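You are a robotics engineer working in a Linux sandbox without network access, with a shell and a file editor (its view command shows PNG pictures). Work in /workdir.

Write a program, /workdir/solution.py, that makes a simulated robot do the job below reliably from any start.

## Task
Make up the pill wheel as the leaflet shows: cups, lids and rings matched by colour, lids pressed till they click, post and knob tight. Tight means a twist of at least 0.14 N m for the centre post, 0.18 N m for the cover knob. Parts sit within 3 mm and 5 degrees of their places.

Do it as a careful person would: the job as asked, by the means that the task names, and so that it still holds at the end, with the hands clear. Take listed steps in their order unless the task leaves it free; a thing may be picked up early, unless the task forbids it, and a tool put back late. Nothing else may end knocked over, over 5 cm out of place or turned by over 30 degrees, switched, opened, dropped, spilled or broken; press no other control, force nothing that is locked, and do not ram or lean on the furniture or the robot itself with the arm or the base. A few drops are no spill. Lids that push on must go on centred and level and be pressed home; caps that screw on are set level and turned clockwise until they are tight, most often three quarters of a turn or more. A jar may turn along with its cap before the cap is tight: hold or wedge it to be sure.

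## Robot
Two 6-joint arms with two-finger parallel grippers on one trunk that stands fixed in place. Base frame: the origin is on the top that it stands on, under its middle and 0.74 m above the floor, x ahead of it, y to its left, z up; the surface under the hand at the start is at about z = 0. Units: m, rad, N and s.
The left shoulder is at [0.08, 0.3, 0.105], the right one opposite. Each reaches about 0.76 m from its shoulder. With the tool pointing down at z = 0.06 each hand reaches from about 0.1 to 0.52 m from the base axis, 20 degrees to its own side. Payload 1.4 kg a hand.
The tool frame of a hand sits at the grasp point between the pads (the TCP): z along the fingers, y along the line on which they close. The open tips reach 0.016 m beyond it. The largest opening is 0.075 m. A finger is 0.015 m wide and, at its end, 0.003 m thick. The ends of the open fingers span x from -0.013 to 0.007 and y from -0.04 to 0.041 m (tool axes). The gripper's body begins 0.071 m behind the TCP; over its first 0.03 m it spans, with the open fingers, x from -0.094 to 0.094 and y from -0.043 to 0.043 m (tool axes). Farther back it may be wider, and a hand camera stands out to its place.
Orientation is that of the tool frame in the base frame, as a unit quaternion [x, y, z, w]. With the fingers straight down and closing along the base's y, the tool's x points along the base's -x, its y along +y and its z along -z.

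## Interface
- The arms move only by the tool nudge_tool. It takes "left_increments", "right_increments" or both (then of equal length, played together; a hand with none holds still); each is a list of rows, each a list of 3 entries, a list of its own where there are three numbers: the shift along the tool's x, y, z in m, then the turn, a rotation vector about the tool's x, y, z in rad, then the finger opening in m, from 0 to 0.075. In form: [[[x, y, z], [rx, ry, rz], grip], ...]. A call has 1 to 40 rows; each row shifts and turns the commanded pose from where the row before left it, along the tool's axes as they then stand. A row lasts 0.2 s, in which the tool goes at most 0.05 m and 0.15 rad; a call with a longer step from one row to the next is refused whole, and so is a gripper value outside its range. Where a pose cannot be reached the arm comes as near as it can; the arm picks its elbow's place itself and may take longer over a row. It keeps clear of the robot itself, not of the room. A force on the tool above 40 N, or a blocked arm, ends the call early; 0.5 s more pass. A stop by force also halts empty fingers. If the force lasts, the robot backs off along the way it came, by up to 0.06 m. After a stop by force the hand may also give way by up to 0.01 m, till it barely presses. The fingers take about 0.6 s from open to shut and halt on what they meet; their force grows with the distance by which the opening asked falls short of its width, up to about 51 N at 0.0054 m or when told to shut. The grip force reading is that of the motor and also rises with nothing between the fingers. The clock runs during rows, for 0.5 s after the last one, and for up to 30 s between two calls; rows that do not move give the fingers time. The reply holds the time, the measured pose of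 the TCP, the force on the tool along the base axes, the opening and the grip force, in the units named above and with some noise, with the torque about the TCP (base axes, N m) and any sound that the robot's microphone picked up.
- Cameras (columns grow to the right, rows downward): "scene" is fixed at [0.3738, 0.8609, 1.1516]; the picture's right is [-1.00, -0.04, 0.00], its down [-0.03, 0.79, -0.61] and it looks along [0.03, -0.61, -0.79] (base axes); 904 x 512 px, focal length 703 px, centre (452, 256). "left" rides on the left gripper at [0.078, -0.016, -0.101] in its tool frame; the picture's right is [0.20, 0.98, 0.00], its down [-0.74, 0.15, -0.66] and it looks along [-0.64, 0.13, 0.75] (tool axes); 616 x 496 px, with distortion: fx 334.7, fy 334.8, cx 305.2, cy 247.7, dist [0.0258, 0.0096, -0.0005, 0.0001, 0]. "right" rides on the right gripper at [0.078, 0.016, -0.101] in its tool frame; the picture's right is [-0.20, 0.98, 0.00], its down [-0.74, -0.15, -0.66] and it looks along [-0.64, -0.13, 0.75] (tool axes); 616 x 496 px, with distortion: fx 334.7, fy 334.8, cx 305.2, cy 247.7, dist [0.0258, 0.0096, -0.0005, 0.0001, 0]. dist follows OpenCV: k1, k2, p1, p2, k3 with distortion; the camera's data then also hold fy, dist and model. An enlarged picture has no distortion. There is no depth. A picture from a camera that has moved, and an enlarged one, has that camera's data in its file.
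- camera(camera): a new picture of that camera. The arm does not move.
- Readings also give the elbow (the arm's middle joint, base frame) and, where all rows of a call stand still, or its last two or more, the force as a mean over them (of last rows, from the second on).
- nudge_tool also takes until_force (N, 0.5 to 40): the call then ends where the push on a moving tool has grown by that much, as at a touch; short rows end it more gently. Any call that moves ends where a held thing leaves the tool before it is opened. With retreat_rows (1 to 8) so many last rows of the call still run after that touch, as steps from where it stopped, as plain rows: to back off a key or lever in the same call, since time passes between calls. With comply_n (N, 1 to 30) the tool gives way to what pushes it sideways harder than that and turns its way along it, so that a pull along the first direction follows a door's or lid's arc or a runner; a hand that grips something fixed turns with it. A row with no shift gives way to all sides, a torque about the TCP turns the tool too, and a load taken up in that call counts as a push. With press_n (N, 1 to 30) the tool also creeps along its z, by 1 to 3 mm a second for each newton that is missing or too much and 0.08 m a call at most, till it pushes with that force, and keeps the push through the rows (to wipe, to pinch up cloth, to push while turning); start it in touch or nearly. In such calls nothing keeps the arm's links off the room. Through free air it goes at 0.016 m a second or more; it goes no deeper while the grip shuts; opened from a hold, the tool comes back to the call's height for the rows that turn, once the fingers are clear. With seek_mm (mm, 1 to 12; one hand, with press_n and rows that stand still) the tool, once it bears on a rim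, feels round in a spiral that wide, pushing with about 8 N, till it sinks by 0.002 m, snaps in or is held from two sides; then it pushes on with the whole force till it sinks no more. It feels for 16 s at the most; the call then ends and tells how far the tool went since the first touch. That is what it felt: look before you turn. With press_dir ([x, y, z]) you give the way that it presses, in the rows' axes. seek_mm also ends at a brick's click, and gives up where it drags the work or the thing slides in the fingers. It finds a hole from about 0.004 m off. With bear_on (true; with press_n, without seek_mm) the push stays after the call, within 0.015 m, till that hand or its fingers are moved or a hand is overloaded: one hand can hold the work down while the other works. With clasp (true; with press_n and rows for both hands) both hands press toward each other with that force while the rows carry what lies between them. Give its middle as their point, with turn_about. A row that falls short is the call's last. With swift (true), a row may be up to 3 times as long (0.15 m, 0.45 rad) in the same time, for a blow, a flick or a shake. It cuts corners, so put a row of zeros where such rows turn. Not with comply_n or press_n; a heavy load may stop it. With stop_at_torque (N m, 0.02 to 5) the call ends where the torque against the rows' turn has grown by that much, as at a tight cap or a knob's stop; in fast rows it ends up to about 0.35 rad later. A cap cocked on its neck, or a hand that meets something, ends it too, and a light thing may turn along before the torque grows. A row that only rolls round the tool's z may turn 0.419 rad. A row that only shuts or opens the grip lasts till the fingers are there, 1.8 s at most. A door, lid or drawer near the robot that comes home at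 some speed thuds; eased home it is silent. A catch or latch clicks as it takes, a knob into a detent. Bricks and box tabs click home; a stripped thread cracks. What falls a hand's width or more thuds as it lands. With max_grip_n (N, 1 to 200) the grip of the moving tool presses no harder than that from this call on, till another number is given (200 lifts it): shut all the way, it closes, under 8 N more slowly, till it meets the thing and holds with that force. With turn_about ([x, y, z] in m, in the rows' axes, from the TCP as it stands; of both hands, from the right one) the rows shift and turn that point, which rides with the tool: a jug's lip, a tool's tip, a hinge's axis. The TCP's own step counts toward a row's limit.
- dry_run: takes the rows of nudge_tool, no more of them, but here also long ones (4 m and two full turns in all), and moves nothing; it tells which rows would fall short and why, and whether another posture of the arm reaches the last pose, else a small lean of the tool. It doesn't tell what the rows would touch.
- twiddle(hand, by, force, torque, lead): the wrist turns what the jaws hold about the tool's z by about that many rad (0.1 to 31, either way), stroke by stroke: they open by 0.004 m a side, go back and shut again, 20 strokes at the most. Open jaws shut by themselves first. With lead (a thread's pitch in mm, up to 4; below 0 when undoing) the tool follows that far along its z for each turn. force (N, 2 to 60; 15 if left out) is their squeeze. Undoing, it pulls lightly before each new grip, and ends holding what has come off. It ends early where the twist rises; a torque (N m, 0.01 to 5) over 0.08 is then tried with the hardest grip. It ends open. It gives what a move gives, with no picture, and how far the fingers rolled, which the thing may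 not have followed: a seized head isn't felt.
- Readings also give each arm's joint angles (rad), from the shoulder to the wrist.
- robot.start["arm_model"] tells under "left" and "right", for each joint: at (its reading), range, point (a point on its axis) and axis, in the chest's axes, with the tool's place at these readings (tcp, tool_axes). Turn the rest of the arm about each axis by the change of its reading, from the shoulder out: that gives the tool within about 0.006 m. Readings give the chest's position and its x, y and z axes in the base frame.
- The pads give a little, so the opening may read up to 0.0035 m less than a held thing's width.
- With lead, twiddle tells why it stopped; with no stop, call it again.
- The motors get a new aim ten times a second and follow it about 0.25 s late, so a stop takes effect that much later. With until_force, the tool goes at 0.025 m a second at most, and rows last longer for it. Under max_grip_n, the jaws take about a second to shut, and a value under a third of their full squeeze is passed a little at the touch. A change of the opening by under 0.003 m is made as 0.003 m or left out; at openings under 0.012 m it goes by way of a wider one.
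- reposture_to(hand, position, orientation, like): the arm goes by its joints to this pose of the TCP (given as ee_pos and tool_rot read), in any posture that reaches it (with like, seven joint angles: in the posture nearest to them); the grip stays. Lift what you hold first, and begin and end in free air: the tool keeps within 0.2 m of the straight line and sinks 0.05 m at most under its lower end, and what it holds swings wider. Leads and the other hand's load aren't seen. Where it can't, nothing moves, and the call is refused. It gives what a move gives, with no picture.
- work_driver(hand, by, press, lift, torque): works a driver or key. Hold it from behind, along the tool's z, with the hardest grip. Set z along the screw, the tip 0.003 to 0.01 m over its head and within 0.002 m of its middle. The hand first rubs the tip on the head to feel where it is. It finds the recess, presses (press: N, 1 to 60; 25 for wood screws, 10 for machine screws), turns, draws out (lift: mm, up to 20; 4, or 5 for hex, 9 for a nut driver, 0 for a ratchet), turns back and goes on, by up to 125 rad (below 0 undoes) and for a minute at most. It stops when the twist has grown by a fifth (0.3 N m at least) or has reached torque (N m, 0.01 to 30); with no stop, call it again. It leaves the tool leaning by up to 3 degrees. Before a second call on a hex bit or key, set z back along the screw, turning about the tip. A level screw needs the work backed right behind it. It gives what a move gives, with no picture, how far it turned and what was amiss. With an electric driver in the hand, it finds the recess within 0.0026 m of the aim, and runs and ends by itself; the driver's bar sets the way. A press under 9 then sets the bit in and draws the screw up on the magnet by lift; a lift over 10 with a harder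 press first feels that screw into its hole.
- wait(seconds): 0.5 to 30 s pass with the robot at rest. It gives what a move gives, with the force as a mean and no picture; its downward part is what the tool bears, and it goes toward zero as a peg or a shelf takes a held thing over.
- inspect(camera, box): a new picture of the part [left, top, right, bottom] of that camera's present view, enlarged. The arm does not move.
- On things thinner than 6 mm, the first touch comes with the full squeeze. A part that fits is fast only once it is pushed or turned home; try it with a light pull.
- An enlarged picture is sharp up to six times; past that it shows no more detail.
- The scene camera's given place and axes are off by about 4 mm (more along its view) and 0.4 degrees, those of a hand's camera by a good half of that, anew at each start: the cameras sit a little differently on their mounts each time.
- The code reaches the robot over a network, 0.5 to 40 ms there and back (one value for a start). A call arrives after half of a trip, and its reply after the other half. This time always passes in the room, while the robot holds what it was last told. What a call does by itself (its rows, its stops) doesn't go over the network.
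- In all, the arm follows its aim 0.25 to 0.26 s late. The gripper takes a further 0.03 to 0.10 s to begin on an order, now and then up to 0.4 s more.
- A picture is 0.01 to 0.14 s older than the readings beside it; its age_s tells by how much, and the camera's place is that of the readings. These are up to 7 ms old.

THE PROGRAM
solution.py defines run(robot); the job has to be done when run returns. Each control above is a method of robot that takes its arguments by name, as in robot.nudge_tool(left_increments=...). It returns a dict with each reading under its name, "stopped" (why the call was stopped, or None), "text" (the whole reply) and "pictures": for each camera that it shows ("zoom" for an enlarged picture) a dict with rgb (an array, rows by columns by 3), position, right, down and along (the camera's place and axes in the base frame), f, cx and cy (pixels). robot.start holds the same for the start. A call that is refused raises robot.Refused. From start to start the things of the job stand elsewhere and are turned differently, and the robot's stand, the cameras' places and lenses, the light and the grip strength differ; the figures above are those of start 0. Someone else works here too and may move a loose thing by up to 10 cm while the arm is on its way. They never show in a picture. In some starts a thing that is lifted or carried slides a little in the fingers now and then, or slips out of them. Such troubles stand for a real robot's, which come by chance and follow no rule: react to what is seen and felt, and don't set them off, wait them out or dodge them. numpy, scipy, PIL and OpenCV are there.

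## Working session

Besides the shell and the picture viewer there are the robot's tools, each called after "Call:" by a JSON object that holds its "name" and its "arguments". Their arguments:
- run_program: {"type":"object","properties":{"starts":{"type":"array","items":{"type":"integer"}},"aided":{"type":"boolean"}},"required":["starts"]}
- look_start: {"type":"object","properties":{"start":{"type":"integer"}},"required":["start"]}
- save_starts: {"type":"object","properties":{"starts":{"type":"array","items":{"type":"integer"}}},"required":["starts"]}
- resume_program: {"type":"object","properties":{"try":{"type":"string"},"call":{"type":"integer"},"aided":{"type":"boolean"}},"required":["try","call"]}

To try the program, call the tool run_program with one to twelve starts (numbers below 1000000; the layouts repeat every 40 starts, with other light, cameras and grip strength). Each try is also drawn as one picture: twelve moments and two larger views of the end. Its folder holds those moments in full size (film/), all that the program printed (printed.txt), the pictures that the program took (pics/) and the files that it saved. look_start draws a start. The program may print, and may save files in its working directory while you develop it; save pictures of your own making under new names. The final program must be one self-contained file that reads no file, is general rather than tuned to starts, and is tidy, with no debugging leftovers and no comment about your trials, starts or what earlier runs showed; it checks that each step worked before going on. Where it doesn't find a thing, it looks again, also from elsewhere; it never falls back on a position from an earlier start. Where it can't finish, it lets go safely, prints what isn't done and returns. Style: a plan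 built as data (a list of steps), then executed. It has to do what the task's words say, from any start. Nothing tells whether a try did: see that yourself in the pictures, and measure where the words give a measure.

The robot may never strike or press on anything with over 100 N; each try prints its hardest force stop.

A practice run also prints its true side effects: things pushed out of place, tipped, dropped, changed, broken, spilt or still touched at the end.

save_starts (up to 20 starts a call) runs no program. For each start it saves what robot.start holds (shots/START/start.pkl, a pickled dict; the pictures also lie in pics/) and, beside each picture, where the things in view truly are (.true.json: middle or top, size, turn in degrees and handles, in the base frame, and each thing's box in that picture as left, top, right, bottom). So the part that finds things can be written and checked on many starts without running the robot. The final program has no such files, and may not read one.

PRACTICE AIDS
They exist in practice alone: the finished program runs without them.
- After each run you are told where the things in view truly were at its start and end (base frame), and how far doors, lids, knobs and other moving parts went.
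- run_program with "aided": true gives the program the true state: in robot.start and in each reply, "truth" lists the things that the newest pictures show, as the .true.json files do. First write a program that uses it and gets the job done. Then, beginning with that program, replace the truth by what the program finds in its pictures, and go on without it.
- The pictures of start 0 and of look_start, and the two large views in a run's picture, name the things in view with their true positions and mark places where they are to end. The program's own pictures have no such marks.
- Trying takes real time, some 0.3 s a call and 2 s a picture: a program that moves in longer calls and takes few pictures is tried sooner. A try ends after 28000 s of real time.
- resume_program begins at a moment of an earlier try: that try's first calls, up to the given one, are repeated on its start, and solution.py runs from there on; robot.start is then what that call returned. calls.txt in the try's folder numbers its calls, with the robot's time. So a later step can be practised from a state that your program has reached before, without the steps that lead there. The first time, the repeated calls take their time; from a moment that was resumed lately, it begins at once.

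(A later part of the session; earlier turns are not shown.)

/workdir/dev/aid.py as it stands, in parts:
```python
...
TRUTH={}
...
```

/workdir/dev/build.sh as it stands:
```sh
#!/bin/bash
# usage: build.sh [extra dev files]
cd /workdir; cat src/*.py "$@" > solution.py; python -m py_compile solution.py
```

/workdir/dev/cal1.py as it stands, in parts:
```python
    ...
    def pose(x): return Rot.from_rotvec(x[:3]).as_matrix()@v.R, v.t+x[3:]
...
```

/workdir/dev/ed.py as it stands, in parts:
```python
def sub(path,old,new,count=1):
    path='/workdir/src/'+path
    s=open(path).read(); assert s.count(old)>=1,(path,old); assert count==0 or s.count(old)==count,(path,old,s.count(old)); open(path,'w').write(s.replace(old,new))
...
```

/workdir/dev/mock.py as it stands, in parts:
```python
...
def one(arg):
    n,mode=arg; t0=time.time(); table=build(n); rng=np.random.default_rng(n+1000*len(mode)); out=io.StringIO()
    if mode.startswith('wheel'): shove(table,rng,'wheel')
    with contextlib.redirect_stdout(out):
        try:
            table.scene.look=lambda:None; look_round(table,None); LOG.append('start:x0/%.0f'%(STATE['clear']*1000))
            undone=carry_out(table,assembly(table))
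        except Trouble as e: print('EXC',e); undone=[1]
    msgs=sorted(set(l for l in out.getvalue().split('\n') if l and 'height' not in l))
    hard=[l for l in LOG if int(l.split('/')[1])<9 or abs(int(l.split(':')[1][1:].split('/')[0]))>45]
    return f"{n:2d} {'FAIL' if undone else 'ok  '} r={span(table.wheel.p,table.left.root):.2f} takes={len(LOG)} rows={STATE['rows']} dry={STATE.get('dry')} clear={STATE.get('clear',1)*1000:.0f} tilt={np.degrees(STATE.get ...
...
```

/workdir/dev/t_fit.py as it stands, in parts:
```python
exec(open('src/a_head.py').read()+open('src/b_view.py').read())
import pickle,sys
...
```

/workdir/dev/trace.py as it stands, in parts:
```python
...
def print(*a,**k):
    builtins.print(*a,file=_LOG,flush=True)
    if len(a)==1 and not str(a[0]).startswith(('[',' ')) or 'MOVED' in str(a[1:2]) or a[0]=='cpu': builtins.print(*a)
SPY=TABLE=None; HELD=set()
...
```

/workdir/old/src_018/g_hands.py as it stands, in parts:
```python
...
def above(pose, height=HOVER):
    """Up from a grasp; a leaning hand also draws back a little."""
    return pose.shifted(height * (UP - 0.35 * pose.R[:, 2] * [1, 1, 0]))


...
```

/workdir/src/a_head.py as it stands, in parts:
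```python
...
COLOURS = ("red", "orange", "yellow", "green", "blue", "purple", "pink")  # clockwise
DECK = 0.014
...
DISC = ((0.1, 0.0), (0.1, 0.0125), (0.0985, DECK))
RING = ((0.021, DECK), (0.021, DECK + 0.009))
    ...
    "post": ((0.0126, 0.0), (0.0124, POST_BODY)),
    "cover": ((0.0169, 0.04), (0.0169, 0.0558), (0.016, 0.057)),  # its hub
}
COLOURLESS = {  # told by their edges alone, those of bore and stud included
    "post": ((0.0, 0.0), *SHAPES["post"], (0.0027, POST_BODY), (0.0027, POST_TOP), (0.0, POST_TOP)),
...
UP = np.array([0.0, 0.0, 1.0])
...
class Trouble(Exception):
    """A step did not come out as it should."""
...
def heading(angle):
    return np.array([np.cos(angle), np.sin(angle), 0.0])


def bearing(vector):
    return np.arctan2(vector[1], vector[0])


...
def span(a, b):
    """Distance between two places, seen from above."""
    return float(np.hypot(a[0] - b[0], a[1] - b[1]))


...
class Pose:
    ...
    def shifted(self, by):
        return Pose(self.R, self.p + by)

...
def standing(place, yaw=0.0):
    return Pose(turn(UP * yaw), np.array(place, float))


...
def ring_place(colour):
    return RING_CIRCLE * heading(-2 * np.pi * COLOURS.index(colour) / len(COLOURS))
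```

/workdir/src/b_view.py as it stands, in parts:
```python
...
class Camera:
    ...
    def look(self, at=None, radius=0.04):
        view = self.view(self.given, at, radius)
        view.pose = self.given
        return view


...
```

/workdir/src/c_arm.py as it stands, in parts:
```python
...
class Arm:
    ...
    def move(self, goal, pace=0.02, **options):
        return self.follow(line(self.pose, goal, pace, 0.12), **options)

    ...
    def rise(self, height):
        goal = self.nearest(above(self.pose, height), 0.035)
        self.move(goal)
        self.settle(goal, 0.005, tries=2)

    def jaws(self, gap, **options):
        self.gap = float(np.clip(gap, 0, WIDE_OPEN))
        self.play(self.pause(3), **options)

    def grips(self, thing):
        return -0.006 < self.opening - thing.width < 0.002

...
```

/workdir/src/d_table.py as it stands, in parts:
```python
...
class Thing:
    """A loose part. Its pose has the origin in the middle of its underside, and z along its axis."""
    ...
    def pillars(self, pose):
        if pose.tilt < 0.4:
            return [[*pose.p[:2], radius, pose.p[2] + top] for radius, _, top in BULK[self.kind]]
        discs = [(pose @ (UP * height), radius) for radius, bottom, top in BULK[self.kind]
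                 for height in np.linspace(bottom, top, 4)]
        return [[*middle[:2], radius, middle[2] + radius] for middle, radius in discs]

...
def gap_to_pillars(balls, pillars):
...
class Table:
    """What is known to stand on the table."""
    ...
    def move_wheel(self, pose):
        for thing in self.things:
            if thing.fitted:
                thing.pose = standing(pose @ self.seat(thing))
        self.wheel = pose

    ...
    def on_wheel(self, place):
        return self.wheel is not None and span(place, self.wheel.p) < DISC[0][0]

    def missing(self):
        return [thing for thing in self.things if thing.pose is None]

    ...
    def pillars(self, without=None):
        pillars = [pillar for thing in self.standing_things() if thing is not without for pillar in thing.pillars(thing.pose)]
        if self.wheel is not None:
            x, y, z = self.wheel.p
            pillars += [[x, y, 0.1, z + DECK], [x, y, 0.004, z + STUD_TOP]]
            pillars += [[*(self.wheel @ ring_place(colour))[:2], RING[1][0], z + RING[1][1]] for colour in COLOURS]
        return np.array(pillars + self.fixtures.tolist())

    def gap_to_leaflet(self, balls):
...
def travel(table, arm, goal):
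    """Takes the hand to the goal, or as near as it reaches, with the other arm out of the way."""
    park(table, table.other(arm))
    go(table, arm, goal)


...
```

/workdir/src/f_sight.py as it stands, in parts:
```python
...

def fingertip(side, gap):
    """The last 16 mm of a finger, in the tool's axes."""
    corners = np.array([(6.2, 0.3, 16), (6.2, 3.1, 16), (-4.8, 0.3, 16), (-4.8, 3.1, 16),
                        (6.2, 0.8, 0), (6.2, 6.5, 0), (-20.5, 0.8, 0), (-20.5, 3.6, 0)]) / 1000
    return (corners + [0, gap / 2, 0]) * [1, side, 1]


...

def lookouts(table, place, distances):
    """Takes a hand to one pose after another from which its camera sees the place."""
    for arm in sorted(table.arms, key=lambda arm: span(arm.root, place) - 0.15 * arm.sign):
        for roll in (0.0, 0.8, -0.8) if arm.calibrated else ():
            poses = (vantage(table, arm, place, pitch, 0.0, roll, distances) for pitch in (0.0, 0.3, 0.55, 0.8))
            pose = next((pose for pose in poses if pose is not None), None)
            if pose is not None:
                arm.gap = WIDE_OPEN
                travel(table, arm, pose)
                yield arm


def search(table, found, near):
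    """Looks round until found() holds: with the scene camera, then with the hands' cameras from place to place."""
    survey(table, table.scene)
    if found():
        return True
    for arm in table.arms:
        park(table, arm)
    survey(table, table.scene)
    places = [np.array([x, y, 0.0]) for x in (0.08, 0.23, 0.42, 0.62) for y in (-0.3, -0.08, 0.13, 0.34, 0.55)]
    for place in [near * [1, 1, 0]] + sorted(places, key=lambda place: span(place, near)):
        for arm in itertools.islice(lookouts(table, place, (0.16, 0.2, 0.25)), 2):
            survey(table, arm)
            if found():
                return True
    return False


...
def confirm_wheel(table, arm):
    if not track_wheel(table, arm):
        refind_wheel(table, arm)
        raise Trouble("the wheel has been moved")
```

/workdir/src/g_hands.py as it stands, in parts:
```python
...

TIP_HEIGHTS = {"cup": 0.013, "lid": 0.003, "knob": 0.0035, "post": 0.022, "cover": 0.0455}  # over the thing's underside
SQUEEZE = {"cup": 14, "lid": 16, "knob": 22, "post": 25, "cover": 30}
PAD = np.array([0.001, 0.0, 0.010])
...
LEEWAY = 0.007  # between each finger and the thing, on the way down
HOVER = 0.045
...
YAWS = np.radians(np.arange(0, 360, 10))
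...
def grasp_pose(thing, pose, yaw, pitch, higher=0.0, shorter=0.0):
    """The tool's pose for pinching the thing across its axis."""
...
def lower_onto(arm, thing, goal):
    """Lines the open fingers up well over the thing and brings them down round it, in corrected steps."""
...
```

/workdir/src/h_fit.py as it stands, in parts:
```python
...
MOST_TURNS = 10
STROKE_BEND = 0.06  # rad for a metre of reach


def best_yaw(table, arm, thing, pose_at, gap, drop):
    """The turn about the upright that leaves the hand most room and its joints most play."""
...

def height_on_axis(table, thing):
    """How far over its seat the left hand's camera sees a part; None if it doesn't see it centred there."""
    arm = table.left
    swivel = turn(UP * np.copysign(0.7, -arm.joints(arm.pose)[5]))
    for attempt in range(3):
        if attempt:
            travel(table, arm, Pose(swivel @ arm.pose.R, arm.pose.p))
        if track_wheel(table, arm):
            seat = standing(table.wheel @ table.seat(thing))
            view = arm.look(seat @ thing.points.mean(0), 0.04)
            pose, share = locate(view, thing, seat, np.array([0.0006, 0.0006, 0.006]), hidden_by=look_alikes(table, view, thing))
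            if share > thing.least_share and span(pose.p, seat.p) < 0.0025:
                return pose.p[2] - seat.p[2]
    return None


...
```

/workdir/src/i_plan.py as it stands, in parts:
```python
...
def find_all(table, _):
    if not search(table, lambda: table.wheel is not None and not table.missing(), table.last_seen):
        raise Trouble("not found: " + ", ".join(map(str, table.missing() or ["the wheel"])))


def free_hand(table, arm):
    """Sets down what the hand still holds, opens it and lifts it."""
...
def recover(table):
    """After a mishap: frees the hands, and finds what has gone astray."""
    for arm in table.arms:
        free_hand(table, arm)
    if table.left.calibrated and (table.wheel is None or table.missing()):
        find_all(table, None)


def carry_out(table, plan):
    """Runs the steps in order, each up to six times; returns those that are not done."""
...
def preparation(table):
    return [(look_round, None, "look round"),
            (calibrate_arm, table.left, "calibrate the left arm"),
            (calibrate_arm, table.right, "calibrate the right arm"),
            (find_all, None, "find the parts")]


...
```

View /workdir/view/a.png

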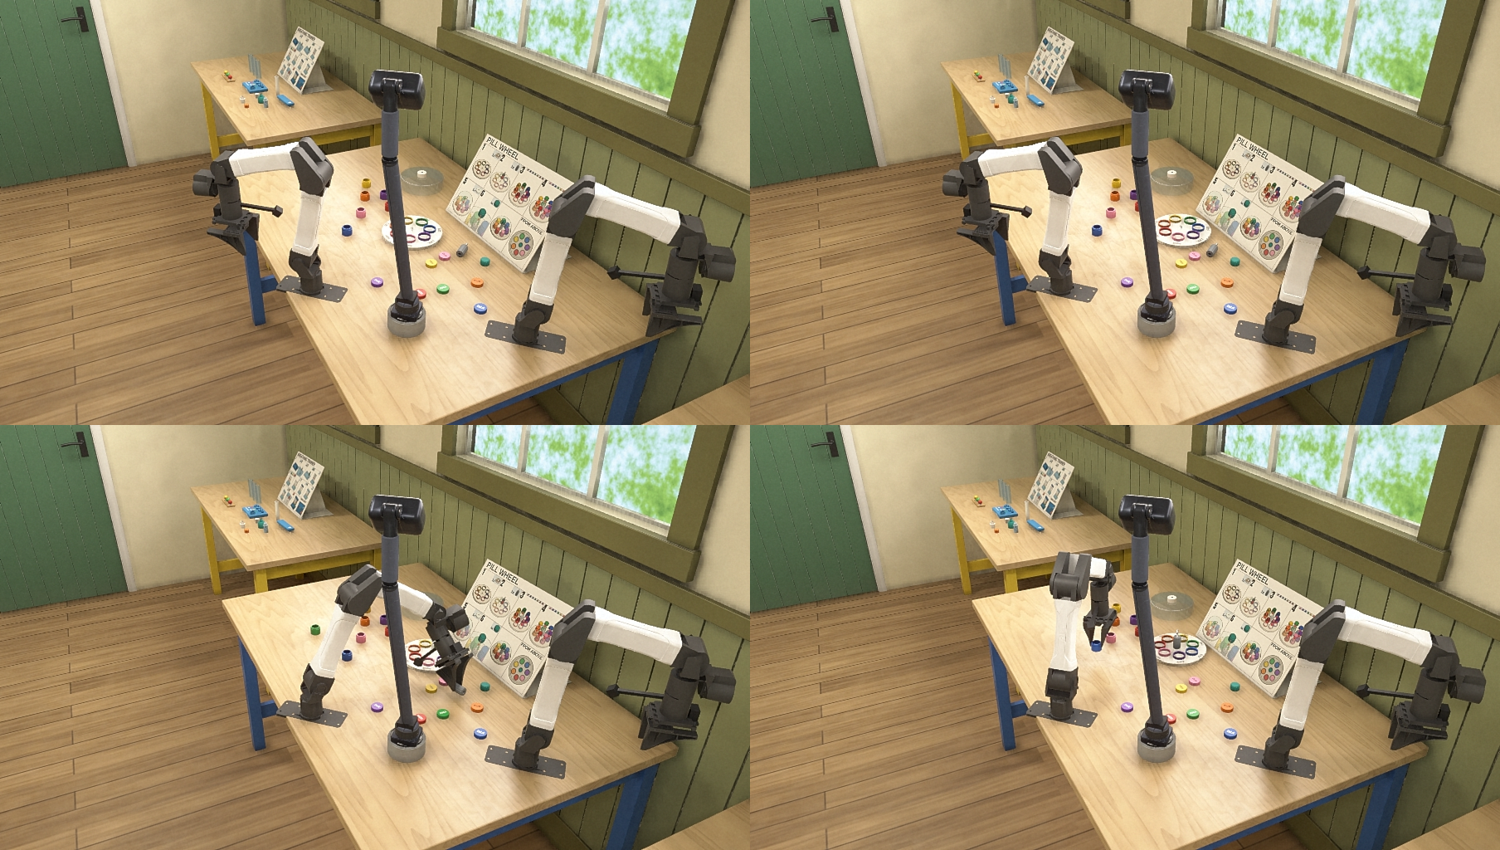

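```bash
cd /workdir && timeout 570 python dev/mock.py wheel 2>&1 | cut -c1-260
```

```text
 0 ok   r=0.34 takes=27 rows=2397 dry=133 clear=10 tilt=16 lim=0 51s clecov:l60/18 
 1 ok   r=0.33 takes=24 rows=2199 dry=121 clear=10 tilt=11 lim=0 21s pincup:l0/7 
 2 ok   r=0.37 takes=24 rows=1994 dry=117 clear=10 tilt=10 lim=0 33s redcup:l0/6 grecup:l46/27 clecov:l49/18 
 3 ok   r=0.27 takes=27 rows=2847 dry=138 clear=8 tilt=11 lim=0 61s  
 4 ok   r=0.32 takes=22 rows=1818 dry=107 clear=10 tilt=11 lim=0 21s clecov:l66/18 
 5 ok   r=0.30 takes=25 rows=2099 dry=122 clear=10 tilt=9 lim=0 37s grecup:l46/27 yelcup:l53/27 clecov:l68/18 
 6 ok   r=0.22 takes=25 rows=2555 dry=128 clear=10 tilt=4 lim=0 23s  
 7 ok   r=0.43 takes=28 rows=2513 dry=136 clear=8 tilt=10 lim=0 44s yelcup:l46/27 clecov:l63/18 
 8 ok   r=0.30 takes=27 rows=2591 dry=138 clear=10 tilt=11 lim=0 31s  
 9 ok   r=0.32 takes=22 rows=1833 dry=108 clear=10 tilt=6 lim=0 21s  
10 ok   r=0.25 takes=21 rows=1743 dry=103 clear=10 tilt=10 lim=0 13s  
11 ok   r=0.20 takes=25 rows=2124 dry=121 clear=10 tilt=10 lim=0 37s clecov:l61/18 
12 ok   r=0.32 takes=26 rows=2634 dry=136 clear=10 tilt=9 lim=0 25s  
13 ok   r=0.25 takes=24 rows=2138 dry=118 clear=10 tilt=9 lim=0 26s clecov:l61/18 
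14 ok   r=0.36 takes=21 rows=1788 dry=103 clear=10 tilt=10 lim=0 17s blulid:l0/6 clecov:l48/18 
15 ok   r=0.36 takes=25 rows=2008 dry=121 clear=10 tilt=9 lim=0 31s yelcup:l46/27 clecov:l68/18 
16 ok   r=0.32 takes=23 rows=2054 dry=116 clear=10 tilt=3 lim=0 16s  
17 ok   r=0.33 takes=26 rows=2090 dry=125 clear=10 tilt=9 lim=0 42s grecup:l51/27 clecov:l61/18 
18 ok   r=0.26 takes=25 rows=2416 dry=129 clear=10 tilt=6 lim=0 21s  
19 ok   r=0.20 takes=21 rows=2069 dry=106 clear=10 tilt=39 lim=0 18s yellid:r40/4 
20 ok   r=0.35 takes=26 rows=2611 dry=132 clear=10 tilt=9 lim=0 40s clecov:l54/18 
21 ok   r=0.32 takes=24 rows=2067 dry=119 clear=10 tilt=10 lim=0 24s yelcup:l46/27 clecov:l53/18 
22 FAIL r=0.46 takes=18 rows=1190 dry=74 clear=13 tilt=11 lim=0 24s  ['put the green cup in its ring: the hand cannot reach the place for the green cup']
23 ok   r=0.25 takes=25 rows=2096 dry=122 clear=10 tilt=10 lim=0 33s grecup:l46/27 clecov:l60/18 
24 ok   r=0.22 takes=27 rows=2373 dry=133 clear=10 tilt=11 lim=0 42s clecov:l68/18 
25 FAIL r=0.46 takes=19 rows=1337 dry=79 clear=8 tilt=11 lim=0 20s yelcup:l58/14 grecup:l60/10 ['put the green cup in its ring: the hand cannot reach the place for the green cup']
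26 ok   r=0.25 takes=23 rows=2221 dry=118 clear=10 tilt=11 lim=0 21s grepos:r45/4 
27 ok   r=0.32 takes=26 rows=2573 dry=134 clear=10 tilt=6 lim=0 25s  
28 ok   r=0.40 takes=24 rows=2326 dry=124 clear=10 tilt=10 lim=0 25s  
29 ok   r=0.22 takes=23 rows=2169 dry=116 clear=10 tilt=9 lim=0 29s  
30 FAIL r=0.17 takes=14 rows=967 dry=58 clear=10 tilt=0 lim=0 4s  ['put the red cup in its ring: the hand cannot reach the place for the red cup']
31 ok   r=0.40 takes=27 rows=2398 dry=134 clear=10 tilt=10 lim=0 41s grepos:r-34/8 clecov:l69/17 
32 ok   r=0.26 takes=19 rows=1663 dry=95 clear=10 tilt=10 lim=0 14s  
33 ok   r=0.32 takes=23 rows=1903 dry=111 clear=10 tilt=17 lim=0 26s clecov:l46/18 
34 ok   r=0.31 takes=25 rows=2414 dry=129 clear=10 tilt=7 lim=0 21s  
35 FAIL r=0.16 takes=13 rows=937 dry=54 clear=10 tilt=1 lim=0 4s  ['put the red cup in its ring: the hand cannot reach the place for the red cup']
36 ok   r=0.37 takes=24 rows=1915 dry=115 clear=10 tilt=9 lim=0 23s yelcup:l46/27 clecov:l48/18 
37 ok   r=0.27 takes=23 rows=1800 dry=111 clear=10 tilt=10 lim=0 22s grecup:l46/27 clecov:l53/18 
38 ok   r=0.27 takes=26 rows=2647 dry=134 clear=10 tilt=3 lim=0 21s  
39 ok   r=0.38 takes=27 rows=2516 dry=134 clear=10 tilt=10 lim=0 43s yelcup:l46/27 clecov:l68/18 
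```

```bash
cd /workdir && cat > /tmp/c.py <<'E'
from PIL import Image,ImageDraw
c=Image.new('RGB',(1600,800))
for i,n in enumerate(('018','057','135','285','422','455','639','792')):
    t=Image.open(f'runs/066_start5055/pics/{n}_scene.png').crop((450,220,570,340)).resize((400,400),Image.LANCZOS); ImageDraw.Draw(t).text((4,4),n,fill=(255,0,0)); c.paste(t,(i%4*400,i//4*400))
c.save('view/a.png')
E
python /tmp/c.py
```

```text
(no output)
```

View /workdir/view/a.png

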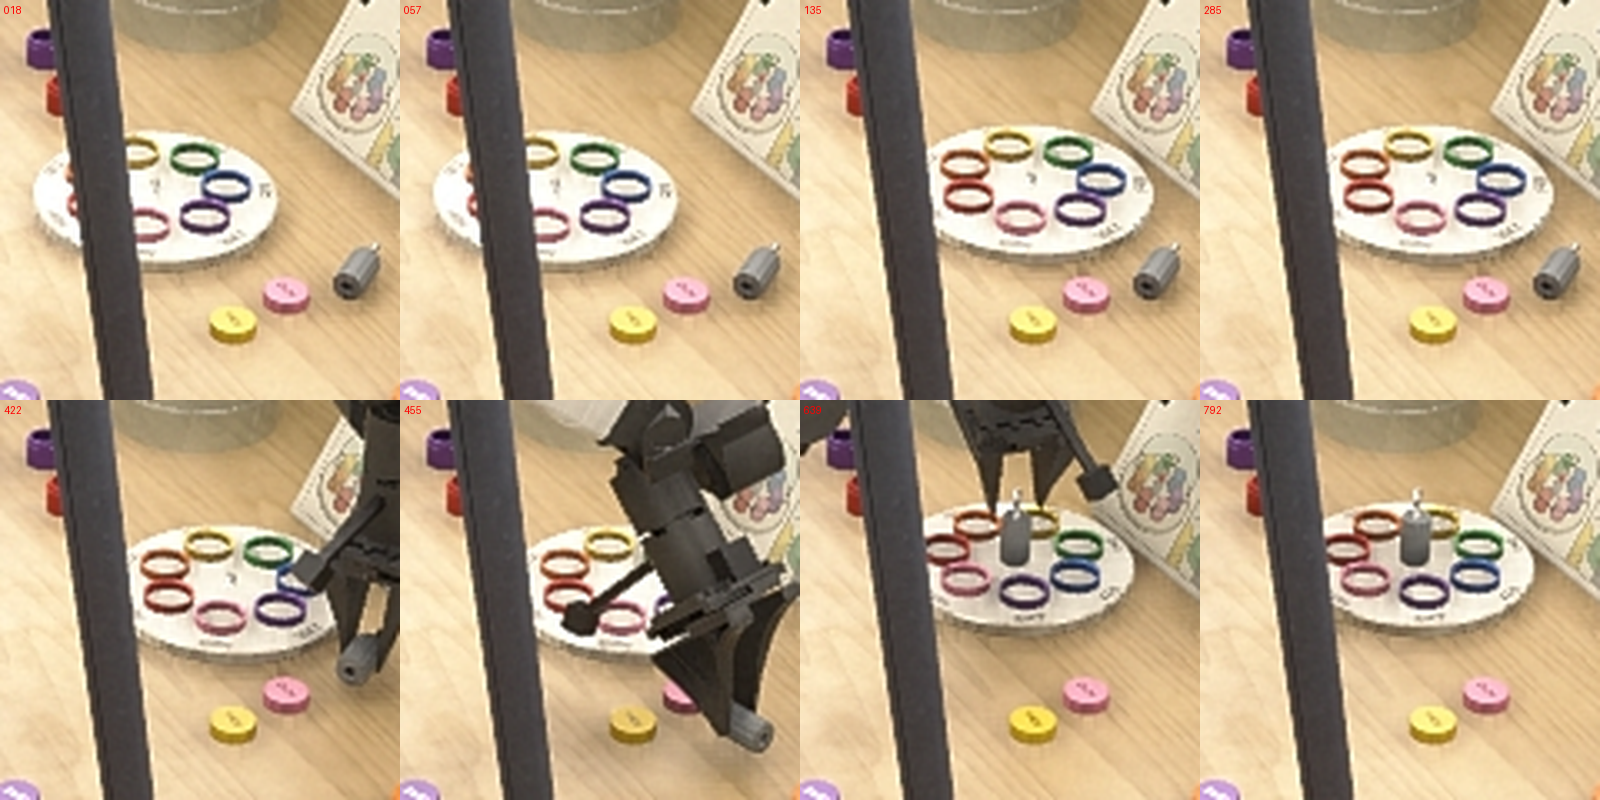

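```bash
cd /workdir && cat dev/ed.py && python - <<'E'
exec(open('/workdir/dev/ed.py').read())
sub('a_head.py','''    "cover": ((0.0169, 0.04), (0.0169, 0.0558), (0.016, 0.057)),  # its hub
''','''    "cover": ((0.0169, 0.04), (0.0169, 0.0558), (0.016, 0.057)),  # its hub
    "ring": RING,
''')
sub('g_hands.py','''TIP_HEIGHTS = {"cup": 0.013, "lid": 0.003, "knob": 0.0035, "post": 0.022, "cover": 0.0455}  # over the thing's underside
''','''TIP_HEIGHTS = {  # over the thing's underside
    "cup": 0.013, "lid": 0.003, "knob": 0.0035, "post": 0.022, "cover": 0.0455, "ring": DECK + 0.003,
}
''')
sub('g_hands.py','"post": 25, "cover": 30}','"post": 25, "cover": 30, "ring": 14}')
sub('f_sight.py','''def lookouts(table, place, distances):
    """Takes a hand to one pose after another from which its camera sees the place."""
    for arm in sorted(table.arms, key=lambda arm: span(arm.root, place) - 0.15 * arm.sign):
        for roll in (0.0, 0.8, -0.8) if arm.calibrated else ():
''','''def lookouts(table, place, distances, rolls=LOOKOUT_ROLLS):
    """Takes each hand to one pose after another from which its camera sees the place."""
    for arm in sorted(table.arms, key=lambda arm: span(arm.root, place) - 0.15 * arm.sign):
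        for roll in rolls if arm.calibrated else ():
''')
sub('f_sight.py','''cameras

def fingertip''','''cameras

LOOKOUT_ROLLS = (0.0, 0.8, -0.8)
SEARCH_PLACES = [np.array([x, y, 0.0]) for x in (0.04, 0.23, 0.42, 0.62) for y in (-0.3, -0.08, 0.13, 0.34, 0.55)]


def fingertip''')
sub('f_sight.py','''    places = [np.array([x, y, 0.0]) for x in (0.08, 0.23, 0.42, 0.62) for y in (-0.3, -0.08, 0.13, 0.34, 0.55)]
    for place in [near * [1, 1, 0]] + sorted(places, key=lambda place: span(place, near)):
        for arm in itertools.islice(lookouts(table, place, (0.16, 0.2, 0.25)), 2):
''','''    rounds = [(place, [roll]) for roll in LOOKOUT_ROLLS for place in sorted(SEARCH_PLACES, key=lambda place: span(place, near))]
    for place, rolls in [(near * [1, 1, 0], LOOKOUT_ROLLS)] + rounds:
        for arm in lookouts(table, place, (0.16, 0.2, 0.25), rolls):
''')
sub('h_fit.py','''STROKE_BEND = 0.06  # rad for a metre of reach
''','''STROKE_BEND = 0.06  # rad for a metre of reach
WORKING_RANGE = (0.19, 0.41)  # from the left arm's foot to the middle of a wheel that its hand can work on all over
''')
sub('h_fit.py','''def height_on_axis(table, thing):''','''def in_working_range(table, place, margin=0.0):
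    return WORKING_RANGE[0] + margin < span(place, table.left.root) < WORKING_RANGE[1] - margin


def way_into_range(table):
    """A short shift that brings the wheel into the working range, as clear of other things as may be."""
    around = np.array([pillar for pillar in table.pillars() if not table.on_wheel(pillar)])

    def worth(shift):
        discs = np.linspace([*table.wheel.p, DISC[0][0]], [*(table.wheel.p + shift), DISC[0][0]], 6)[1:]
        return 3 * min(gap_to_pillars(discs, around), table.gap_to_leaflet(discs), 0.01) - np.linalg.norm(shift)

    shifts = [length * heading(yaw) for length in np.arange(0.02, 0.2, 0.005) for yaw in YAWS]
    return max((shift for shift in shifts if in_working_range(table, table.wheel.p + shift, 0.02)), key=worth, default=None)


def slide_wheel(table, _):
    """Pulls the wheel by one of its rings if it stands too far off, or too near, to be worked on."""
    if table.cover.fitted or in_working_range(table, table.wheel.p):
        return
    arm, shift = table.left, way_into_range(table)
    if shift is None:
        raise Trouble("the wheel is beyond reach")
    ring = Thing("ring", max(COLOURS, key=lambda colour: table.wheel.R @ ring_place(colour) @ shift))

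    def round_ring(yaw):
        ring.pose = standing(table.wheel @ ring_place(ring.paint))
        return grasp_pose(ring, ring.pose, yaw, 0.0)

    arm.gap = gap = ring.width + 2 * LEEWAY
    yaw = best_yaw(table, arm, ring, round_ring, gap, HOVER)
    travel(table, arm, above(round_ring(yaw), HOVER + 0.02))
    confirm_wheel(table, arm)
    lower_onto(arm, ring, round_ring(yaw))
    arm.jaws(0, max_grip_n=SQUEEZE["ring"])
    if arm.grips(ring):
        before = arm.pose.p
        arm.move(arm.pose.shifted(shift), 0.006)
        table.move_wheel(table.wheel.shifted((arm.pose.p - before) * [1, 1, 0]))
    arm.jaws(gap)
    arm.rise(HOVER + 0.02)
    confirm_wheel(table, arm)
    if not in_working_range(table, table.wheel.p):
        raise Trouble("the wheel has not come along")


def height_on_axis(table, thing):''')
sub('i_plan.py','''    """After a mishap: frees the hands, and finds what has gone astray."""
    for arm in table.arms:
        free_hand(table, arm)
    if table.left.calibrated and (table.wheel is None or table.missing()):
        find_all(table, None)
''','''    """After a mishap: frees the hands, finds what has gone astray, and sees that the wheel can be worked on."""
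    for arm in table.arms:
        free_hand(table, arm)
    if table.left.calibrated and (table.wheel is None or table.missing()):
        find_all(table, None)
    if table.right.calibrated:
        slide_wheel(table, None)
''')
sub('i_plan.py','''            (find_all, None, "find the parts")]''','''            (find_all, None, "find the parts"),
            (slide_wheel, None, "get the wheel within reach")]''')
E
sed -i 's/undone=carry_out(table,assembly(table))/undone=carry_out(table,[(slide_wheel,None,"slide")]+assembly(table))/' dev/mock.py
timeout 500 python dev/mock.py wheel 7 22 25 30 35 | cut -c1-250; python dev/mock.py none 15 22 | cut -c1-250
```

```text
def sub(path,old,new,count=1):
    path='/workdir/src/'+path
    s=open(path).read(); assert s.count(old)>=1,(path,old); assert count==0 or s.count(old)==count,(path,old,s.count(old)); open(path,'w').write(s.replace(old,new))
def between(path,start,end,new):
    path='/workdir/src/'+path
    s=open(path).read(); i=s.index(start); j=len(s) if end is None else s.index(end,i); open(path,'w').write(s[:i]+new+s[j:])
 7 ok   r=0.39 takes=28 rows=2489 dry=139 clear=10 tilt=10 lim=0 37s yelcup:l46/27 clecov:l63/18 
22 ok   r=0.39 takes=25 rows=2053 dry=121 clear=10 tilt=10 lim=0 30s yelcup:l46/27 clecov:l58/18 
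25 ok   r=0.39 takes=24 rows=2057 dry=119 clear=10 tilt=11 lim=0 22s yelcup:l58/14 grecup:l60/10 clecov:l69/17 
30 ok   r=0.21 takes=21 rows=1823 dry=105 clear=10 tilt=7 lim=0 11s  
35 ok   r=0.21 takes=22 rows=1902 dry=109 clear=10 tilt=6 lim=0 16s  
15 ok   r=0.39 takes=25 rows=2065 dry=123 clear=10 tilt=10 lim=0 28s yelcup:l46/27 clecov:l68/18 
22 ok   r=0.40 takes=25 rows=2001 dry=119 clear=10 tilt=10 lim=0 30s yelcup:l46/27 clecov:l58/18 
```

```bash
cd /workdir && cat > dev/x_slide.py <<'E'
WORKING_RANGE=(0.27,0.34)
_assembly=assembly
def assembly(table): return _assembly(table)[:2]
_slide=slide_wheel
def slide_wheel(table,_):
    w=TRUTH.get('pill wheel base'); builtins.print('before',table.wheel.p*1000,span(table.wheel.p,table.left.root),w and (w['centre'],w['yaw']),way_into_range(table)*1000)
    _slide(table,_); table.scene.look()
    w=TRUTH.get('pill wheel base'); builtins.print('after',table.wheel.p*1000,span(table.wheel.p,table.left.root),w and (w['centre'],w['yaw']),SPY.n)
E
dev/build.sh dev/aid.py dev/x_slide.py dev/trace.py
```

```text
(no output)
```

Call:
{"name": "run_program", "arguments": {"starts": [5040,5055,22,10,32,25], "aided": true}}

```text
start 5040: the program ran to its end; ended at 1154 s after 696 calls; force stops 0; side effects: none; picture: runs/067_start5040/film.png
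truly, at the start (base frame, m): pill wheel base middle [0.361, 0.046, 0.013], turned -134.0 degrees; red pill cup middle [0.532, 0.105, 0.014], turned -10.0 degrees; orange pill cup middle [0.333, 0.292, 0.014], turned -5.0 degrees; yellow pill cup middle [0.605, 0.163, 0.014], turned 164.0 degrees; green pill cup middle [0.633, 0.308, 0.014], turned 148.0 degrees; blue pill cup middle [0.474, 0.235, 0.014], turned -65.0 degrees; purple pill cup middle [0.585, 0.255, 0.014], turned 137.0 degrees; pink pill cup middle [0.457, 0.307, 0.014], turned -65.0 degrees; clear cover middle [0.72, 0.077, 0.029], turned -127.0 degrees; red cup lid middle [0.125, -0.125, 0.006], turned 78.0 degrees; orange cup lid middle [0.232, -0.157, 0.006], turned -112.0 degrees; yellow cup lid middle [0.215, -0.062, 0.006], turned -154.0 degrees; green cup lid middle [0.179, -0.199, 0.006], turned 177.0 degrees; blue cup lid middle [0.001, -0.113, 0.006], turned -1.0 degrees; purple cup lid middle [0.145, -0.01, 0.006], turned -43.0 degrees; pink cup lid middle [0.27, -0.096, 0.006], turned -39.0 degrees
truly, at the end (base frame, m): pill wheel base middle [0.313, 0.089, 0.013], turned -141.0 degrees; red pill cup middle [0.532, 0.105, 0.014], turned -10.0 degrees; orange pill cup middle [0.333, 0.292, 0.014], turned -5.0 degrees; yellow pill cup middle [0.605, 0.163, 0.014], turned 164.0 degrees; green pill cup middle [0.633, 0.308, 0.014], turned 148.0 degrees; blue pill cup middle [0.474, 0.235, 0.014], turned -65.0 degrees; purple pill cup middle [0.585, 0.255, 0.014], turned 137.0 degrees; pink pill cup middle [0.457, 0.307, 0.014], turned -65.0 degrees; clear cover middle [0.72, 0.077, 0.029], turned -127.0 degrees; red cup lid middle [0.125, -0.125, 0.006], turned 78.0 degrees;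 orange cup lid middle [0.232, -0.157, 0.006], turned -112.0 degrees; yellow cup lid middle [0.215, -0.062, 0.006], turned -154.0 degrees; green cup lid middle [0.179, -0.199, 0.006], turned 177.0 degrees; blue cup lid middle [0.001, -0.113, 0.006], turned -1.0 degrees; purple cup lid middle [0.145, -0.01, 0.006], turned -43.0 degrees; pink cup lid middle [0.27, -0.096, 0.006], turned -39.0 degrees
before [373.18  52.92   0.  ] 0.3989106181441169 ([0.361, 0.046, 0.013], -134.0) [-61.28  51.42   0.  ]
[ 513  862.6s]    MOVED pill wheel base [0.361, 0.046, 0.013] [0.319, 0.078, 0.013]
get the wheel within reach: the wheel has not come along
before [329.73  86.64  -0.06] 0.3439126245663029 ([0.318, 0.08, 0.013], -139.0) [-16.07  19.15   0.  ]
after [323.31  94.15  -0.08] 0.33422284251815093 ([0.313, 0.088, 0.013], -140.0) 531
before [323.31  94.15  -0.08] 0.33422284251815093 ([0.313, 0.088, 0.013], -140.0) [-10.    17.32   0.  ]
after [323.31  94.15  -0.08] 0.33422284251815093 ([0.313, 0.088, 0.013], -140.0) 532
The pill wheel is made up.
cpu 186 calls 696 time 1154.2

start 5055: the program ran to its end; ended at 734 s after 561 calls; force stops 0; side effects: none; picture: runs/067_start5055/film.png
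truly, at the start (base frame, m): pill wheel base middle [0.438, 0.114, 0.013], turned -134.0 degrees; red pill cup middle [0.567, 0.234, 0.014], turned 163.0 degrees; orange pill cup middle [0.61, 0.343, 0.014], turned -35.0 degrees; yellow pill cup middle [0.707, 0.373, 0.014], turned -60.0 degrees; green pill cup middle [0.49, 0.486, 0.014], turned 99.0 degrees; blue pill cup middle [0.367, 0.316, 0.014], turned 127.0 degrees; purple pill cup middle [0.642, 0.279, 0.014], turned 7.0 degrees; pink pill cup middle [0.491, 0.313, 0.014], turned -100.0 degrees; clear cover middle [0.784, 0.178, 0.029], turned -1.0 degrees; red cup lid middle [0.133, 0.001, 0.006], turned -124.0 degrees; orange cup lid middle [0.239, -0.141, 0.006], turned -82.0 degrees; yellow cup lid middle [0.287, 0.008, 0.006], turned -138.0 degrees; green cup lid middle [0.177, -0.055, 0.006], turned 134.0 degrees; blue cup lid middle [0.126, -0.172, 0.006], turned 80.0 degrees; purple cup lid middle [0.144, 0.132, 0.006], turned 65.0 degrees; pink cup lid middle [0.339, -0.02, 0.006], turned -138.0 degrees
truly, at the end (base frame, m): pill wheel base middle [0.358, 0.152, 0.013], turned -144.0 degrees; red pill cup middle [0.567, 0.234, 0.014], turned 163.0 degrees; orange pill cup middle [0.61, 0.343, 0.014], turned -35.0 degrees; yellow pill cup middle [0.707, 0.373, 0.014], turned -60.0 degrees; green pill cup middle [0.49, 0.486, 0.014], turned 99.0 degrees; blue pill cup middle [0.367, 0.316, 0.014], turned 127.0 degrees; purple pill cup middle [0.642, 0.279, 0.014], turned 7.0 degrees; pink pill cup middle [0.491, 0.313, 0.014], turned -100.0 degrees; clear cover middle [0.784, 0.178, 0.029], turned -1.0 degrees; red cup lid middle [0.133, 0.001, 0.006], turned -124.0 degrees; orange cup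 lid middle [0.239, -0.141, 0.006], turned -82.0 degrees; yellow cup lid middle [0.287, 0.008, 0.006], turned -138.0 degrees; green cup lid middle [0.177, -0.055, 0.006], turned 134.0 degrees; blue cup lid middle [0.126, -0.172, 0.006], turned 80.0 degrees; purple cup lid middle [0.144, 0.132, 0.006], turned 65.0 degrees; pink cup lid middle [0.339, -0.02, 0.006], turned -138.0 degrees
before [438.27 107.59   0.  ] 0.4243976495182415 ([0.438, 0.114, 0.013], -134.0) [-90.93  52.5    0.  ]
[ 358  400.6s]    MOVED pill wheel base [0.438, 0.114, 0.013] [0.377, 0.149, 0.013]
get the wheel within reach: the wheel has not come along
before [369.65 146.59  -0.1 ] 0.34557078411825215 ([0.369, 0.153, 0.013], -141.0) [-29.54   5.21   0.  ]
after [355.74 146.33   0.33] 0.33327962364779146 ([0.356, 0.154, 0.013], -139.0) 378
before [355.74 146.33   0.33] 0.33327962364779146 ([0.356, 0.154, 0.013], -139.0) [-10.    17.32   0.  ]
after [355.74 146.33   0.33] 0.33327962364779146 ([0.356, 0.154, 0.013], -139.0) 379
The pill wheel is made up.
cpu 176 calls 561 time 734.1

start 22: the program ran to its end; ended at 417 s after 315 calls; force stops 0; side effects: none; picture: runs/067_start22/film.png
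truly, at the start (base frame, m): pill wheel base middle [0.448, 0.19, 0.013], turned -134.0 degrees; red pill cup middle [0.566, 0.308, 0.014], turned -31.0 degrees; orange pill cup middle [0.565, 0.398, 0.014], turned -65.0 degrees; yellow pill cup middle [0.698, 0.412, 0.014], turned -44.0 degrees; green pill cup middle [0.605, 0.537, 0.014], turned -81.0 degrees; blue pill cup middle [0.352, 0.388, 0.014], turned -140.0 degrees; purple pill cup middle [0.623, 0.333, 0.014], turned -35.0 degrees; pink pill cup middle [0.507, 0.489, 0.014], turned -111.0 degrees; clear cover middle [0.751, 0.242, 0.029], turned -66.0 degrees; red cup lid middle [0.312, -0.037, 0.006], turned 149.0 degrees; orange cup lid middle [0.201, 0.009, 0.006], turned -145.0 degrees; yellow cup lid middle [0.28, 0.158, 0.006], turned -13.0 degrees; green cup lid middle [0.247, -0.126, 0.006], turned 141.0 degrees; blue cup lid middle [0.094, -0.121, 0.006], turned -152.0 degrees; purple cup lid middle [0.256, 0.049, 0.006], turned -154.0 degrees; pink cup lid middle [0.317, 0.086, 0.006], turned -146.0 degrees
truly, at the end (base frame, m): pill wheel base middle [0.391, 0.244, 0.013], turned -146.0 degrees; red pill cup middle [0.566, 0.308, 0.014], turned -31.0 degrees; orange pill cup middle [0.565, 0.398, 0.014], turned -65.0 degrees; yellow pill cup middle [0.698, 0.412, 0.014], turned -44.0 degrees; green pill cup middle [0.605, 0.537, 0.014], turned -81.0 degrees; blue pill cup middle [0.352, 0.388, 0.014], turned -140.0 degrees; purple pill cup middle [0.623, 0.333, 0.014], turned -35.0 degrees; pink pill cup middle [0.507, 0.489, 0.014], turned -111.0 degrees; clear cover middle [0.751, 0.242, 0.029], turned -66.0 degrees; red cup lid middle [0.312, -0.037, 0.006], turned 149.0 degrees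; orange cup lid middle [0.201, 0.009, 0.006], turned -145.0 degrees; yellow cup lid middle [0.28, 0.158, 0.006], turned -13.0 degrees; green cup lid middle [0.247, -0.126, 0.006], turned 141.0 degrees; blue cup lid middle [0.094, -0.121, 0.006], turned -152.0 degrees; purple cup lid middle [0.256, 0.049, 0.006], turned -154.0 degrees; pink cup lid middle [0.317, 0.086, 0.006], turned -146.0 degrees
before [449.7  190.99   0.  ] 0.40466402585675415 ([0.448, 0.19, 0.013], -134.0) [-76.6   64.28   0.  ]
[ 149  151.2s]    MOVED pill wheel base [0.448, 0.19, 0.013] [0.39, 0.243, 0.013]
after [389.68 244.75   0.27] 0.3342811143131151 ([0.389, 0.244, 0.013], -143.0) 154
The pill wheel is made up.
cpu 53 calls 315 time 416.6

start 10: the program ran to its end; ended at 574 s after 411 calls; force stops 0; side effects: none; picture: runs/067_start10/film.png
truly, at the start (base frame, m): pill wheel base middle [0.263, 0.285, 0.013], turned 85.0 degrees; red pill cup middle [0.387, 0.478, 0.014], turned 25.0 degrees; orange pill cup middle [0.109, 0.423, 0.014], turned -39.0 degrees; yellow pill cup middle [0.306, 0.591, 0.014], turned -106.0 degrees; green pill cup middle [0.351, 0.69, 0.014], turned 120.0 degrees; blue pill cup middle [0.208, 0.467, 0.014], turned 24.0 degrees; pink pill cup middle [0.191, 0.571, 0.014], turned -71.0 degrees; clear cover middle [0.565, 0.52, 0.029], turned 16.0 degrees; red cup lid middle [0.22, 0.012, 0.006], turned -89.0 degrees; orange cup lid middle [0.329, 0.049, 0.006], turned -43.0 degrees; yellow cup lid middle [0.289, 0.133, 0.006], turned -97.0 degrees; green cup lid middle [0.32, -0.045, 0.006], turned -142.0 degrees; blue cup lid middle [0.148, -0.017, 0.006], turned 179.0 degrees; purple cup lid middle [0.222, 0.103, 0.006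], turned -101.0 degrees; pink cup lid middle [0.353, 0.114, 0.006], turned -110.0 degrees; centre post middle [0.443, 0.248, 0.013], turned -41.0 degrees
truly, at the end (base frame, m): pill wheel base middle [0.337, 0.357, 0.013], turned 82.0 degrees; red pill cup middle [0.387, 0.478, 0.014], turned 25.0 degrees; yellow pill cup middle [0.306, 0.591, 0.014], turned -106.0 degrees; green pill cup middle [0.351, 0.69, 0.014], turned 120.0 degrees; blue pill cup middle [0.208, 0.467, 0.014], turned 24.0 degrees; purple pill cup middle [0.368, 0.546, 0.014], turned -98.0 degrees; pink pill cup middle [0.191, 0.571, 0.014], turned -71.0 degrees; clear cover middle [0.565, 0.52, 0.029], turned 16.0 degrees; red cup lid middle [0.22, 0.012, 0.006], turned -89.0 degrees; orange cup lid middle [0.329, 0.049, 0.006], turned -43.0 degrees; yellow cup lid middle [0.289, 0.133, 0.006], turned -97.0 degrees; green cup lid middle [0.32, -0.045, 0.006], turned -142.0 degrees; blue cup lid middle [0.148, -0.017, 0.006], turned 179.0 degrees; purple cup lid middle [0.222, 0.103, 0.006], turned -101.0 degrees; pink cup lid middle [0.353, 0.114, 0.006], turned -110.0 degrees; centre post middle [0.337, 0.357, 0.048], turned -137.0 degrees
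before [261.58 290.88   0.  ] 0.20178615230789745 ([0.263, 0.285, 0.013], 85.0) [84.26 70.71  0.  ]
[ 212  251.3s]    MOVED pill wheel base [0.263, 0.285, 0.013] [0.324, 0.344, 0.013]
get the wheel within reach: the wheel has not come along
before [323.99 352.76   0.22] 0.269206388626411 ([0.325, 0.345, 0.013], 82.0) [19.15 16.07  0.  ]
after [334.18 363.17   0.4 ] 0.28136111682332415 ([0.336, 0.356, 0.013], 82.0) 231
before [334.18 363.17   0.4 ] 0.28136111682332415 ([0.336, 0.356, 0.013], 82.0) [18.79  6.84  0.  ]
after [334.18 363.17   0.4 ] 0.28136111682332415 ([0.336, 0.356, 0.013], 82.0) 232
The pill wheel is made up.
cpu 59 calls 411 time 574.2

start 32: the program ran to its end; ended at 707 s after 491 calls; force stops 0; side effects: none; picture: runs/067_start32/film.png
truly, at the start (base frame, m): pill wheel base middle [0.26, 0.35, 0.013], turned -90.0 degrees; red pill cup middle [0.246, 0.5, 0.014], turned 39.0 degrees; orange pill cup middle [0.319, 0.514, 0.014], turned 59.0 degrees; yellow pill cup middle [0.222, 0.675, 0.014], turned -28.0 degrees; green pill cup middle [0.061, 0.639, 0.014], turned -118.0 degrees; blue pill cup middle [0.105, 0.433, 0.014], turned 131.0 degrees; purple pill cup middle [0.338, 0.621, 0.014], turned -25.0 degrees; pink pill cup middle [0.246, 0.577, 0.014], turned -84.0 degrees; clear cover middle [0.506, 0.646, 0.029], turned -61.0 degrees; orange cup lid middle [0.301, 0.088, 0.006], turned 154.0 degrees; yellow cup lid middle [0.236, 0.199, 0.006], turned 141.0 degrees; green cup lid middle [0.35, -0.116, 0.006], turned -24.0 degrees; blue cup lid middle [0.263, -0.012, 0.006], turned 97.0 degrees; purple cup lid middle [0.12, 0.195, 0.006], turned -57.0 degrees; pink cup lid middle [0.219, 0.127, 0.006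], turned -86.0 degrees; centre post middle [0.403, 0.292, 0.034], turned -2.0 degrees
truly, at the end (base frame, m): pill wheel base middle [0.255, 0.34, 0.013], turned -93.0 degrees; red pill cup middle [0.246, 0.5, 0.014], turned 39.0 degrees; orange pill cup middle [0.319, 0.514, 0.014], turned 59.0 degrees; yellow pill cup middle [0.222, 0.675, 0.014], turned -28.0 degrees; green pill cup middle [0.061, 0.639, 0.014], turned -118.0 degrees; blue pill cup middle [0.105, 0.433, 0.014], turned 131.0 degrees; purple pill cup middle [0.338, 0.621, 0.014], turned -25.0 degrees; pink pill cup middle [0.246, 0.577, 0.014], turned -84.0 degrees; clear cover middle [0.506, 0.646, 0.029], turned -61.0 degrees; orange cup lid middle [0.301, 0.088, 0.006], turned 154.0 degrees; yellow cup lid middle [0.236, 0.199, 0.006], turned 141.0 degrees; green cup lid middle [0.35, -0.116, 0.006], turned -24.0 degrees; blue cup lid middle [0.263, -0.012, 0.006], turned 97.0 degrees; purple cup lid middle [0.12, 0.195, 0.006], turned -57.0 degrees; pink cup lid middle [0.219, 0.127, 0.006], turned -86.0 degrees; centre post middle [0.255, 0.34, 0.048], turned 20.0 degrees
before [271.82 346.5    0.  ] 0.2168608063277237 ([0.26, 0.35, 0.013], -90.0) [69.28 40.    0.  ]
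[ 359  476.2s]    MOVED pill wheel base [0.26, 0.35, 0.013] [0.308, 0.383, 0.013]
after [320.1  381.06   0.15] 0.2724436933310153 ([0.309, 0.384, 0.013], -93.0) 364
[ 372  487.6s]    MOVED pill wheel base [0.309, 0.384, 0.013] [0.256, 0.34, 0.013]
The pill wheel is made up.
cpu 187 calls 491 time 707.2

start 25: the program ran to its end; ended at 469 s after 348 calls; force stops 0; side effects: none; picture: runs/067_start25/film.png
truly, at the start (base frame, m): pill wheel base middle [0.418, 0.124, 0.013], turned -138.0 degrees; red pill cup middle [0.599, 0.182, 0.014], turned -160.0 degrees; orange pill cup middle [0.454, 0.402, 0.014], turned 137.0 degrees; yellow pill cup middle [0.769, 0.323, 0.014], turned 30.0 degrees; green pill cup middle [0.762, 0.445, 0.014], turned -127.0 degrees; blue pill cup middle [0.524, 0.272, 0.014], turned -55.0 degrees; purple pill cup middle [0.65, 0.297, 0.014], turned -71.0 degrees; pink pill cup middle [0.52, 0.471, 0.014], turned -135.0 degrees; clear cover middle [0.75, 0.02, 0.029], turned -40.0 degrees; red cup lid middle [0.213, 0.15, 0.006], turned -152.0 degrees; orange cup lid middle [0.153, -0.034, 0.006], turned -40.0 degrees; yellow cup lid middle [0.281, -0.042, 0.006], turned 152.0 degrees; green cup lid middle [0.192, -0.115, 0.006], turned 135.0 degrees; blue cup lid middle [0.102, -0.143, 0.006], turned 130.0 degrees; purple cup lid middle [0.254, 0.047, 0.006], turned 121.0 degrees; pink cup lid middle [0.316, 0.028, 0.006], turned -144.0 degrees
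truly, at the end (base frame, m): pill wheel base middle [0.361, 0.158, 0.013], turned -141.0 degrees; red pill cup middle [0.599, 0.182, 0.014], turned -160.0 degrees; orange pill cup middle [0.454, 0.402, 0.014], turned 137.0 degrees; yellow pill cup middle [0.769, 0.323, 0.014], turned 30.0 degrees; green pill cup middle [0.762, 0.445, 0.014], turned -127.0 degrees; blue pill cup middle [0.524, 0.272, 0.014], turned -55.0 degrees; purple pill cup middle [0.65, 0.297, 0.014], turned -71.0 degrees; pink pill cup middle [0.52, 0.471, 0.014], turned -135.0 degrees; clear cover middle [0.75, 0.02, 0.029], turned -40.0 degrees; red cup lid middle [0.213, 0.15, 0.006], turned -152.0 degrees; orange cup lid middle [0.153, -0.034, 0.006], turned -40.0 degrees; yellow cup lid middle [0.281, -0.042, 0.006], turned 152.0 degrees; green cup lid middle [0.192, -0.115, 0.006], turned 135.0 degrees; blue cup lid middle [0.102, -0.143, 0.006], turned 130.0 degrees; purple cup lid middle [0.254, 0.047, 0.006], turned 121.0 degrees; pink cup lid middle [0.316, 0.028, 0.006], turned -144.0 degrees
before [420.3  127.33   0.  ] 0.3995410028971268 ([0.418, 0.124, 0.013], -138.0) [-69.28  40.     0.  ]
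[ 143  137.7s]    MOVED pill wheel base [0.418, 0.124, 0.013] [0.377, 0.149, 0.013]
get the wheel within reach: the wheel has not come along
before [377.17 154.23   0.05] 0.34905999907359825 ([0.375, 0.15, 0.013], -141.0) [-25.98  15.     0.  ]
after [366.17 159.44  -0.37] 0.3368878890964886 ([0.365, 0.156, 0.013], -142.0) 162
before [366.17 159.44  -0.37] 0.3368878890964886 ([0.365, 0.156, 0.013], -142.0) [-12.86  15.32   0.  ]
after [366.17 159.44  -0.37] 0.3368878890964886 ([0.365, 0.156, 0.013], -142.0) 163
The pill wheel is made up.
cpu 45 calls 348 time 468.8
```

```bash
cd /workdir && cat > dev/x_slide2.py <<'E'
def run(robot):
    table=Table(robot); carry_out(table,preparation(table)[:2]); arm=table.left
    d=heading(bearing(table.wheel.p-arm.root))
    for sign,lift in ((-1,0.0),(1,0.0),(-1,0.003),(1,0.003),(-1,0.006),(1,0.006)):
        shift=sign*0.06*d
        ring=Thing("ring",max(COLOURS,key=lambda c:table.wheel.R@ring_place(c)@shift))
        def rr(yaw):
            ring.pose=standing(table.wheel@ring_place(ring.paint)); return grasp_pose(ring,ring.pose,yaw,0.0)
        arm.gap=gap=ring.width+2*LEEWAY
        yaw=best_yaw(table,arm,ring,rr,gap,HOVER); travel(table,arm,above(rr(yaw),0.065)); confirm_wheel(table,arm); lower_onto(arm,ring,rr(yaw))
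        arm.jaws(0,max_grip_n=14); p=arm.pose.p; F=arm.reply['left_contact_force']; w=table.wheel.p
        arm.move(arm.pose.shifted(shift+UP*lift),0.006)
        builtins.print(sign,lift,'went %.1f dz %.1f'%((arm.pose.p-p)@d*1000,(arm.pose.p-p)[2]*1000),F,arm.reply['left_contact_force'],arm.opening,arm.reply['stopped'],[l for l in arm.reply['text'].split('\n') if not l.startswith(('left','right','chest','time','stopped'))])
        table.move_wheel(table.wheel.shifted((arm.pose.p-p)*[1,1,0])); table.scene.look(); builtins.print('   ',[TRUTH['pill wheel base'][k] for k in('centre','tilt','yaw')])
        p=arm.pose.p; arm.jaws(gap); builtins.print('   on opening',(arm.pose.p-p)*1000); arm.rise(0.065); confirm_wheel(table,arm); builtins.print('   wheel went %.1f'%((table.wheel.p-w)@d*1000))
E
dev/build.sh dev/aid.py dev/x_slide2.py dev/trace.py
```

```text
(no output)
```

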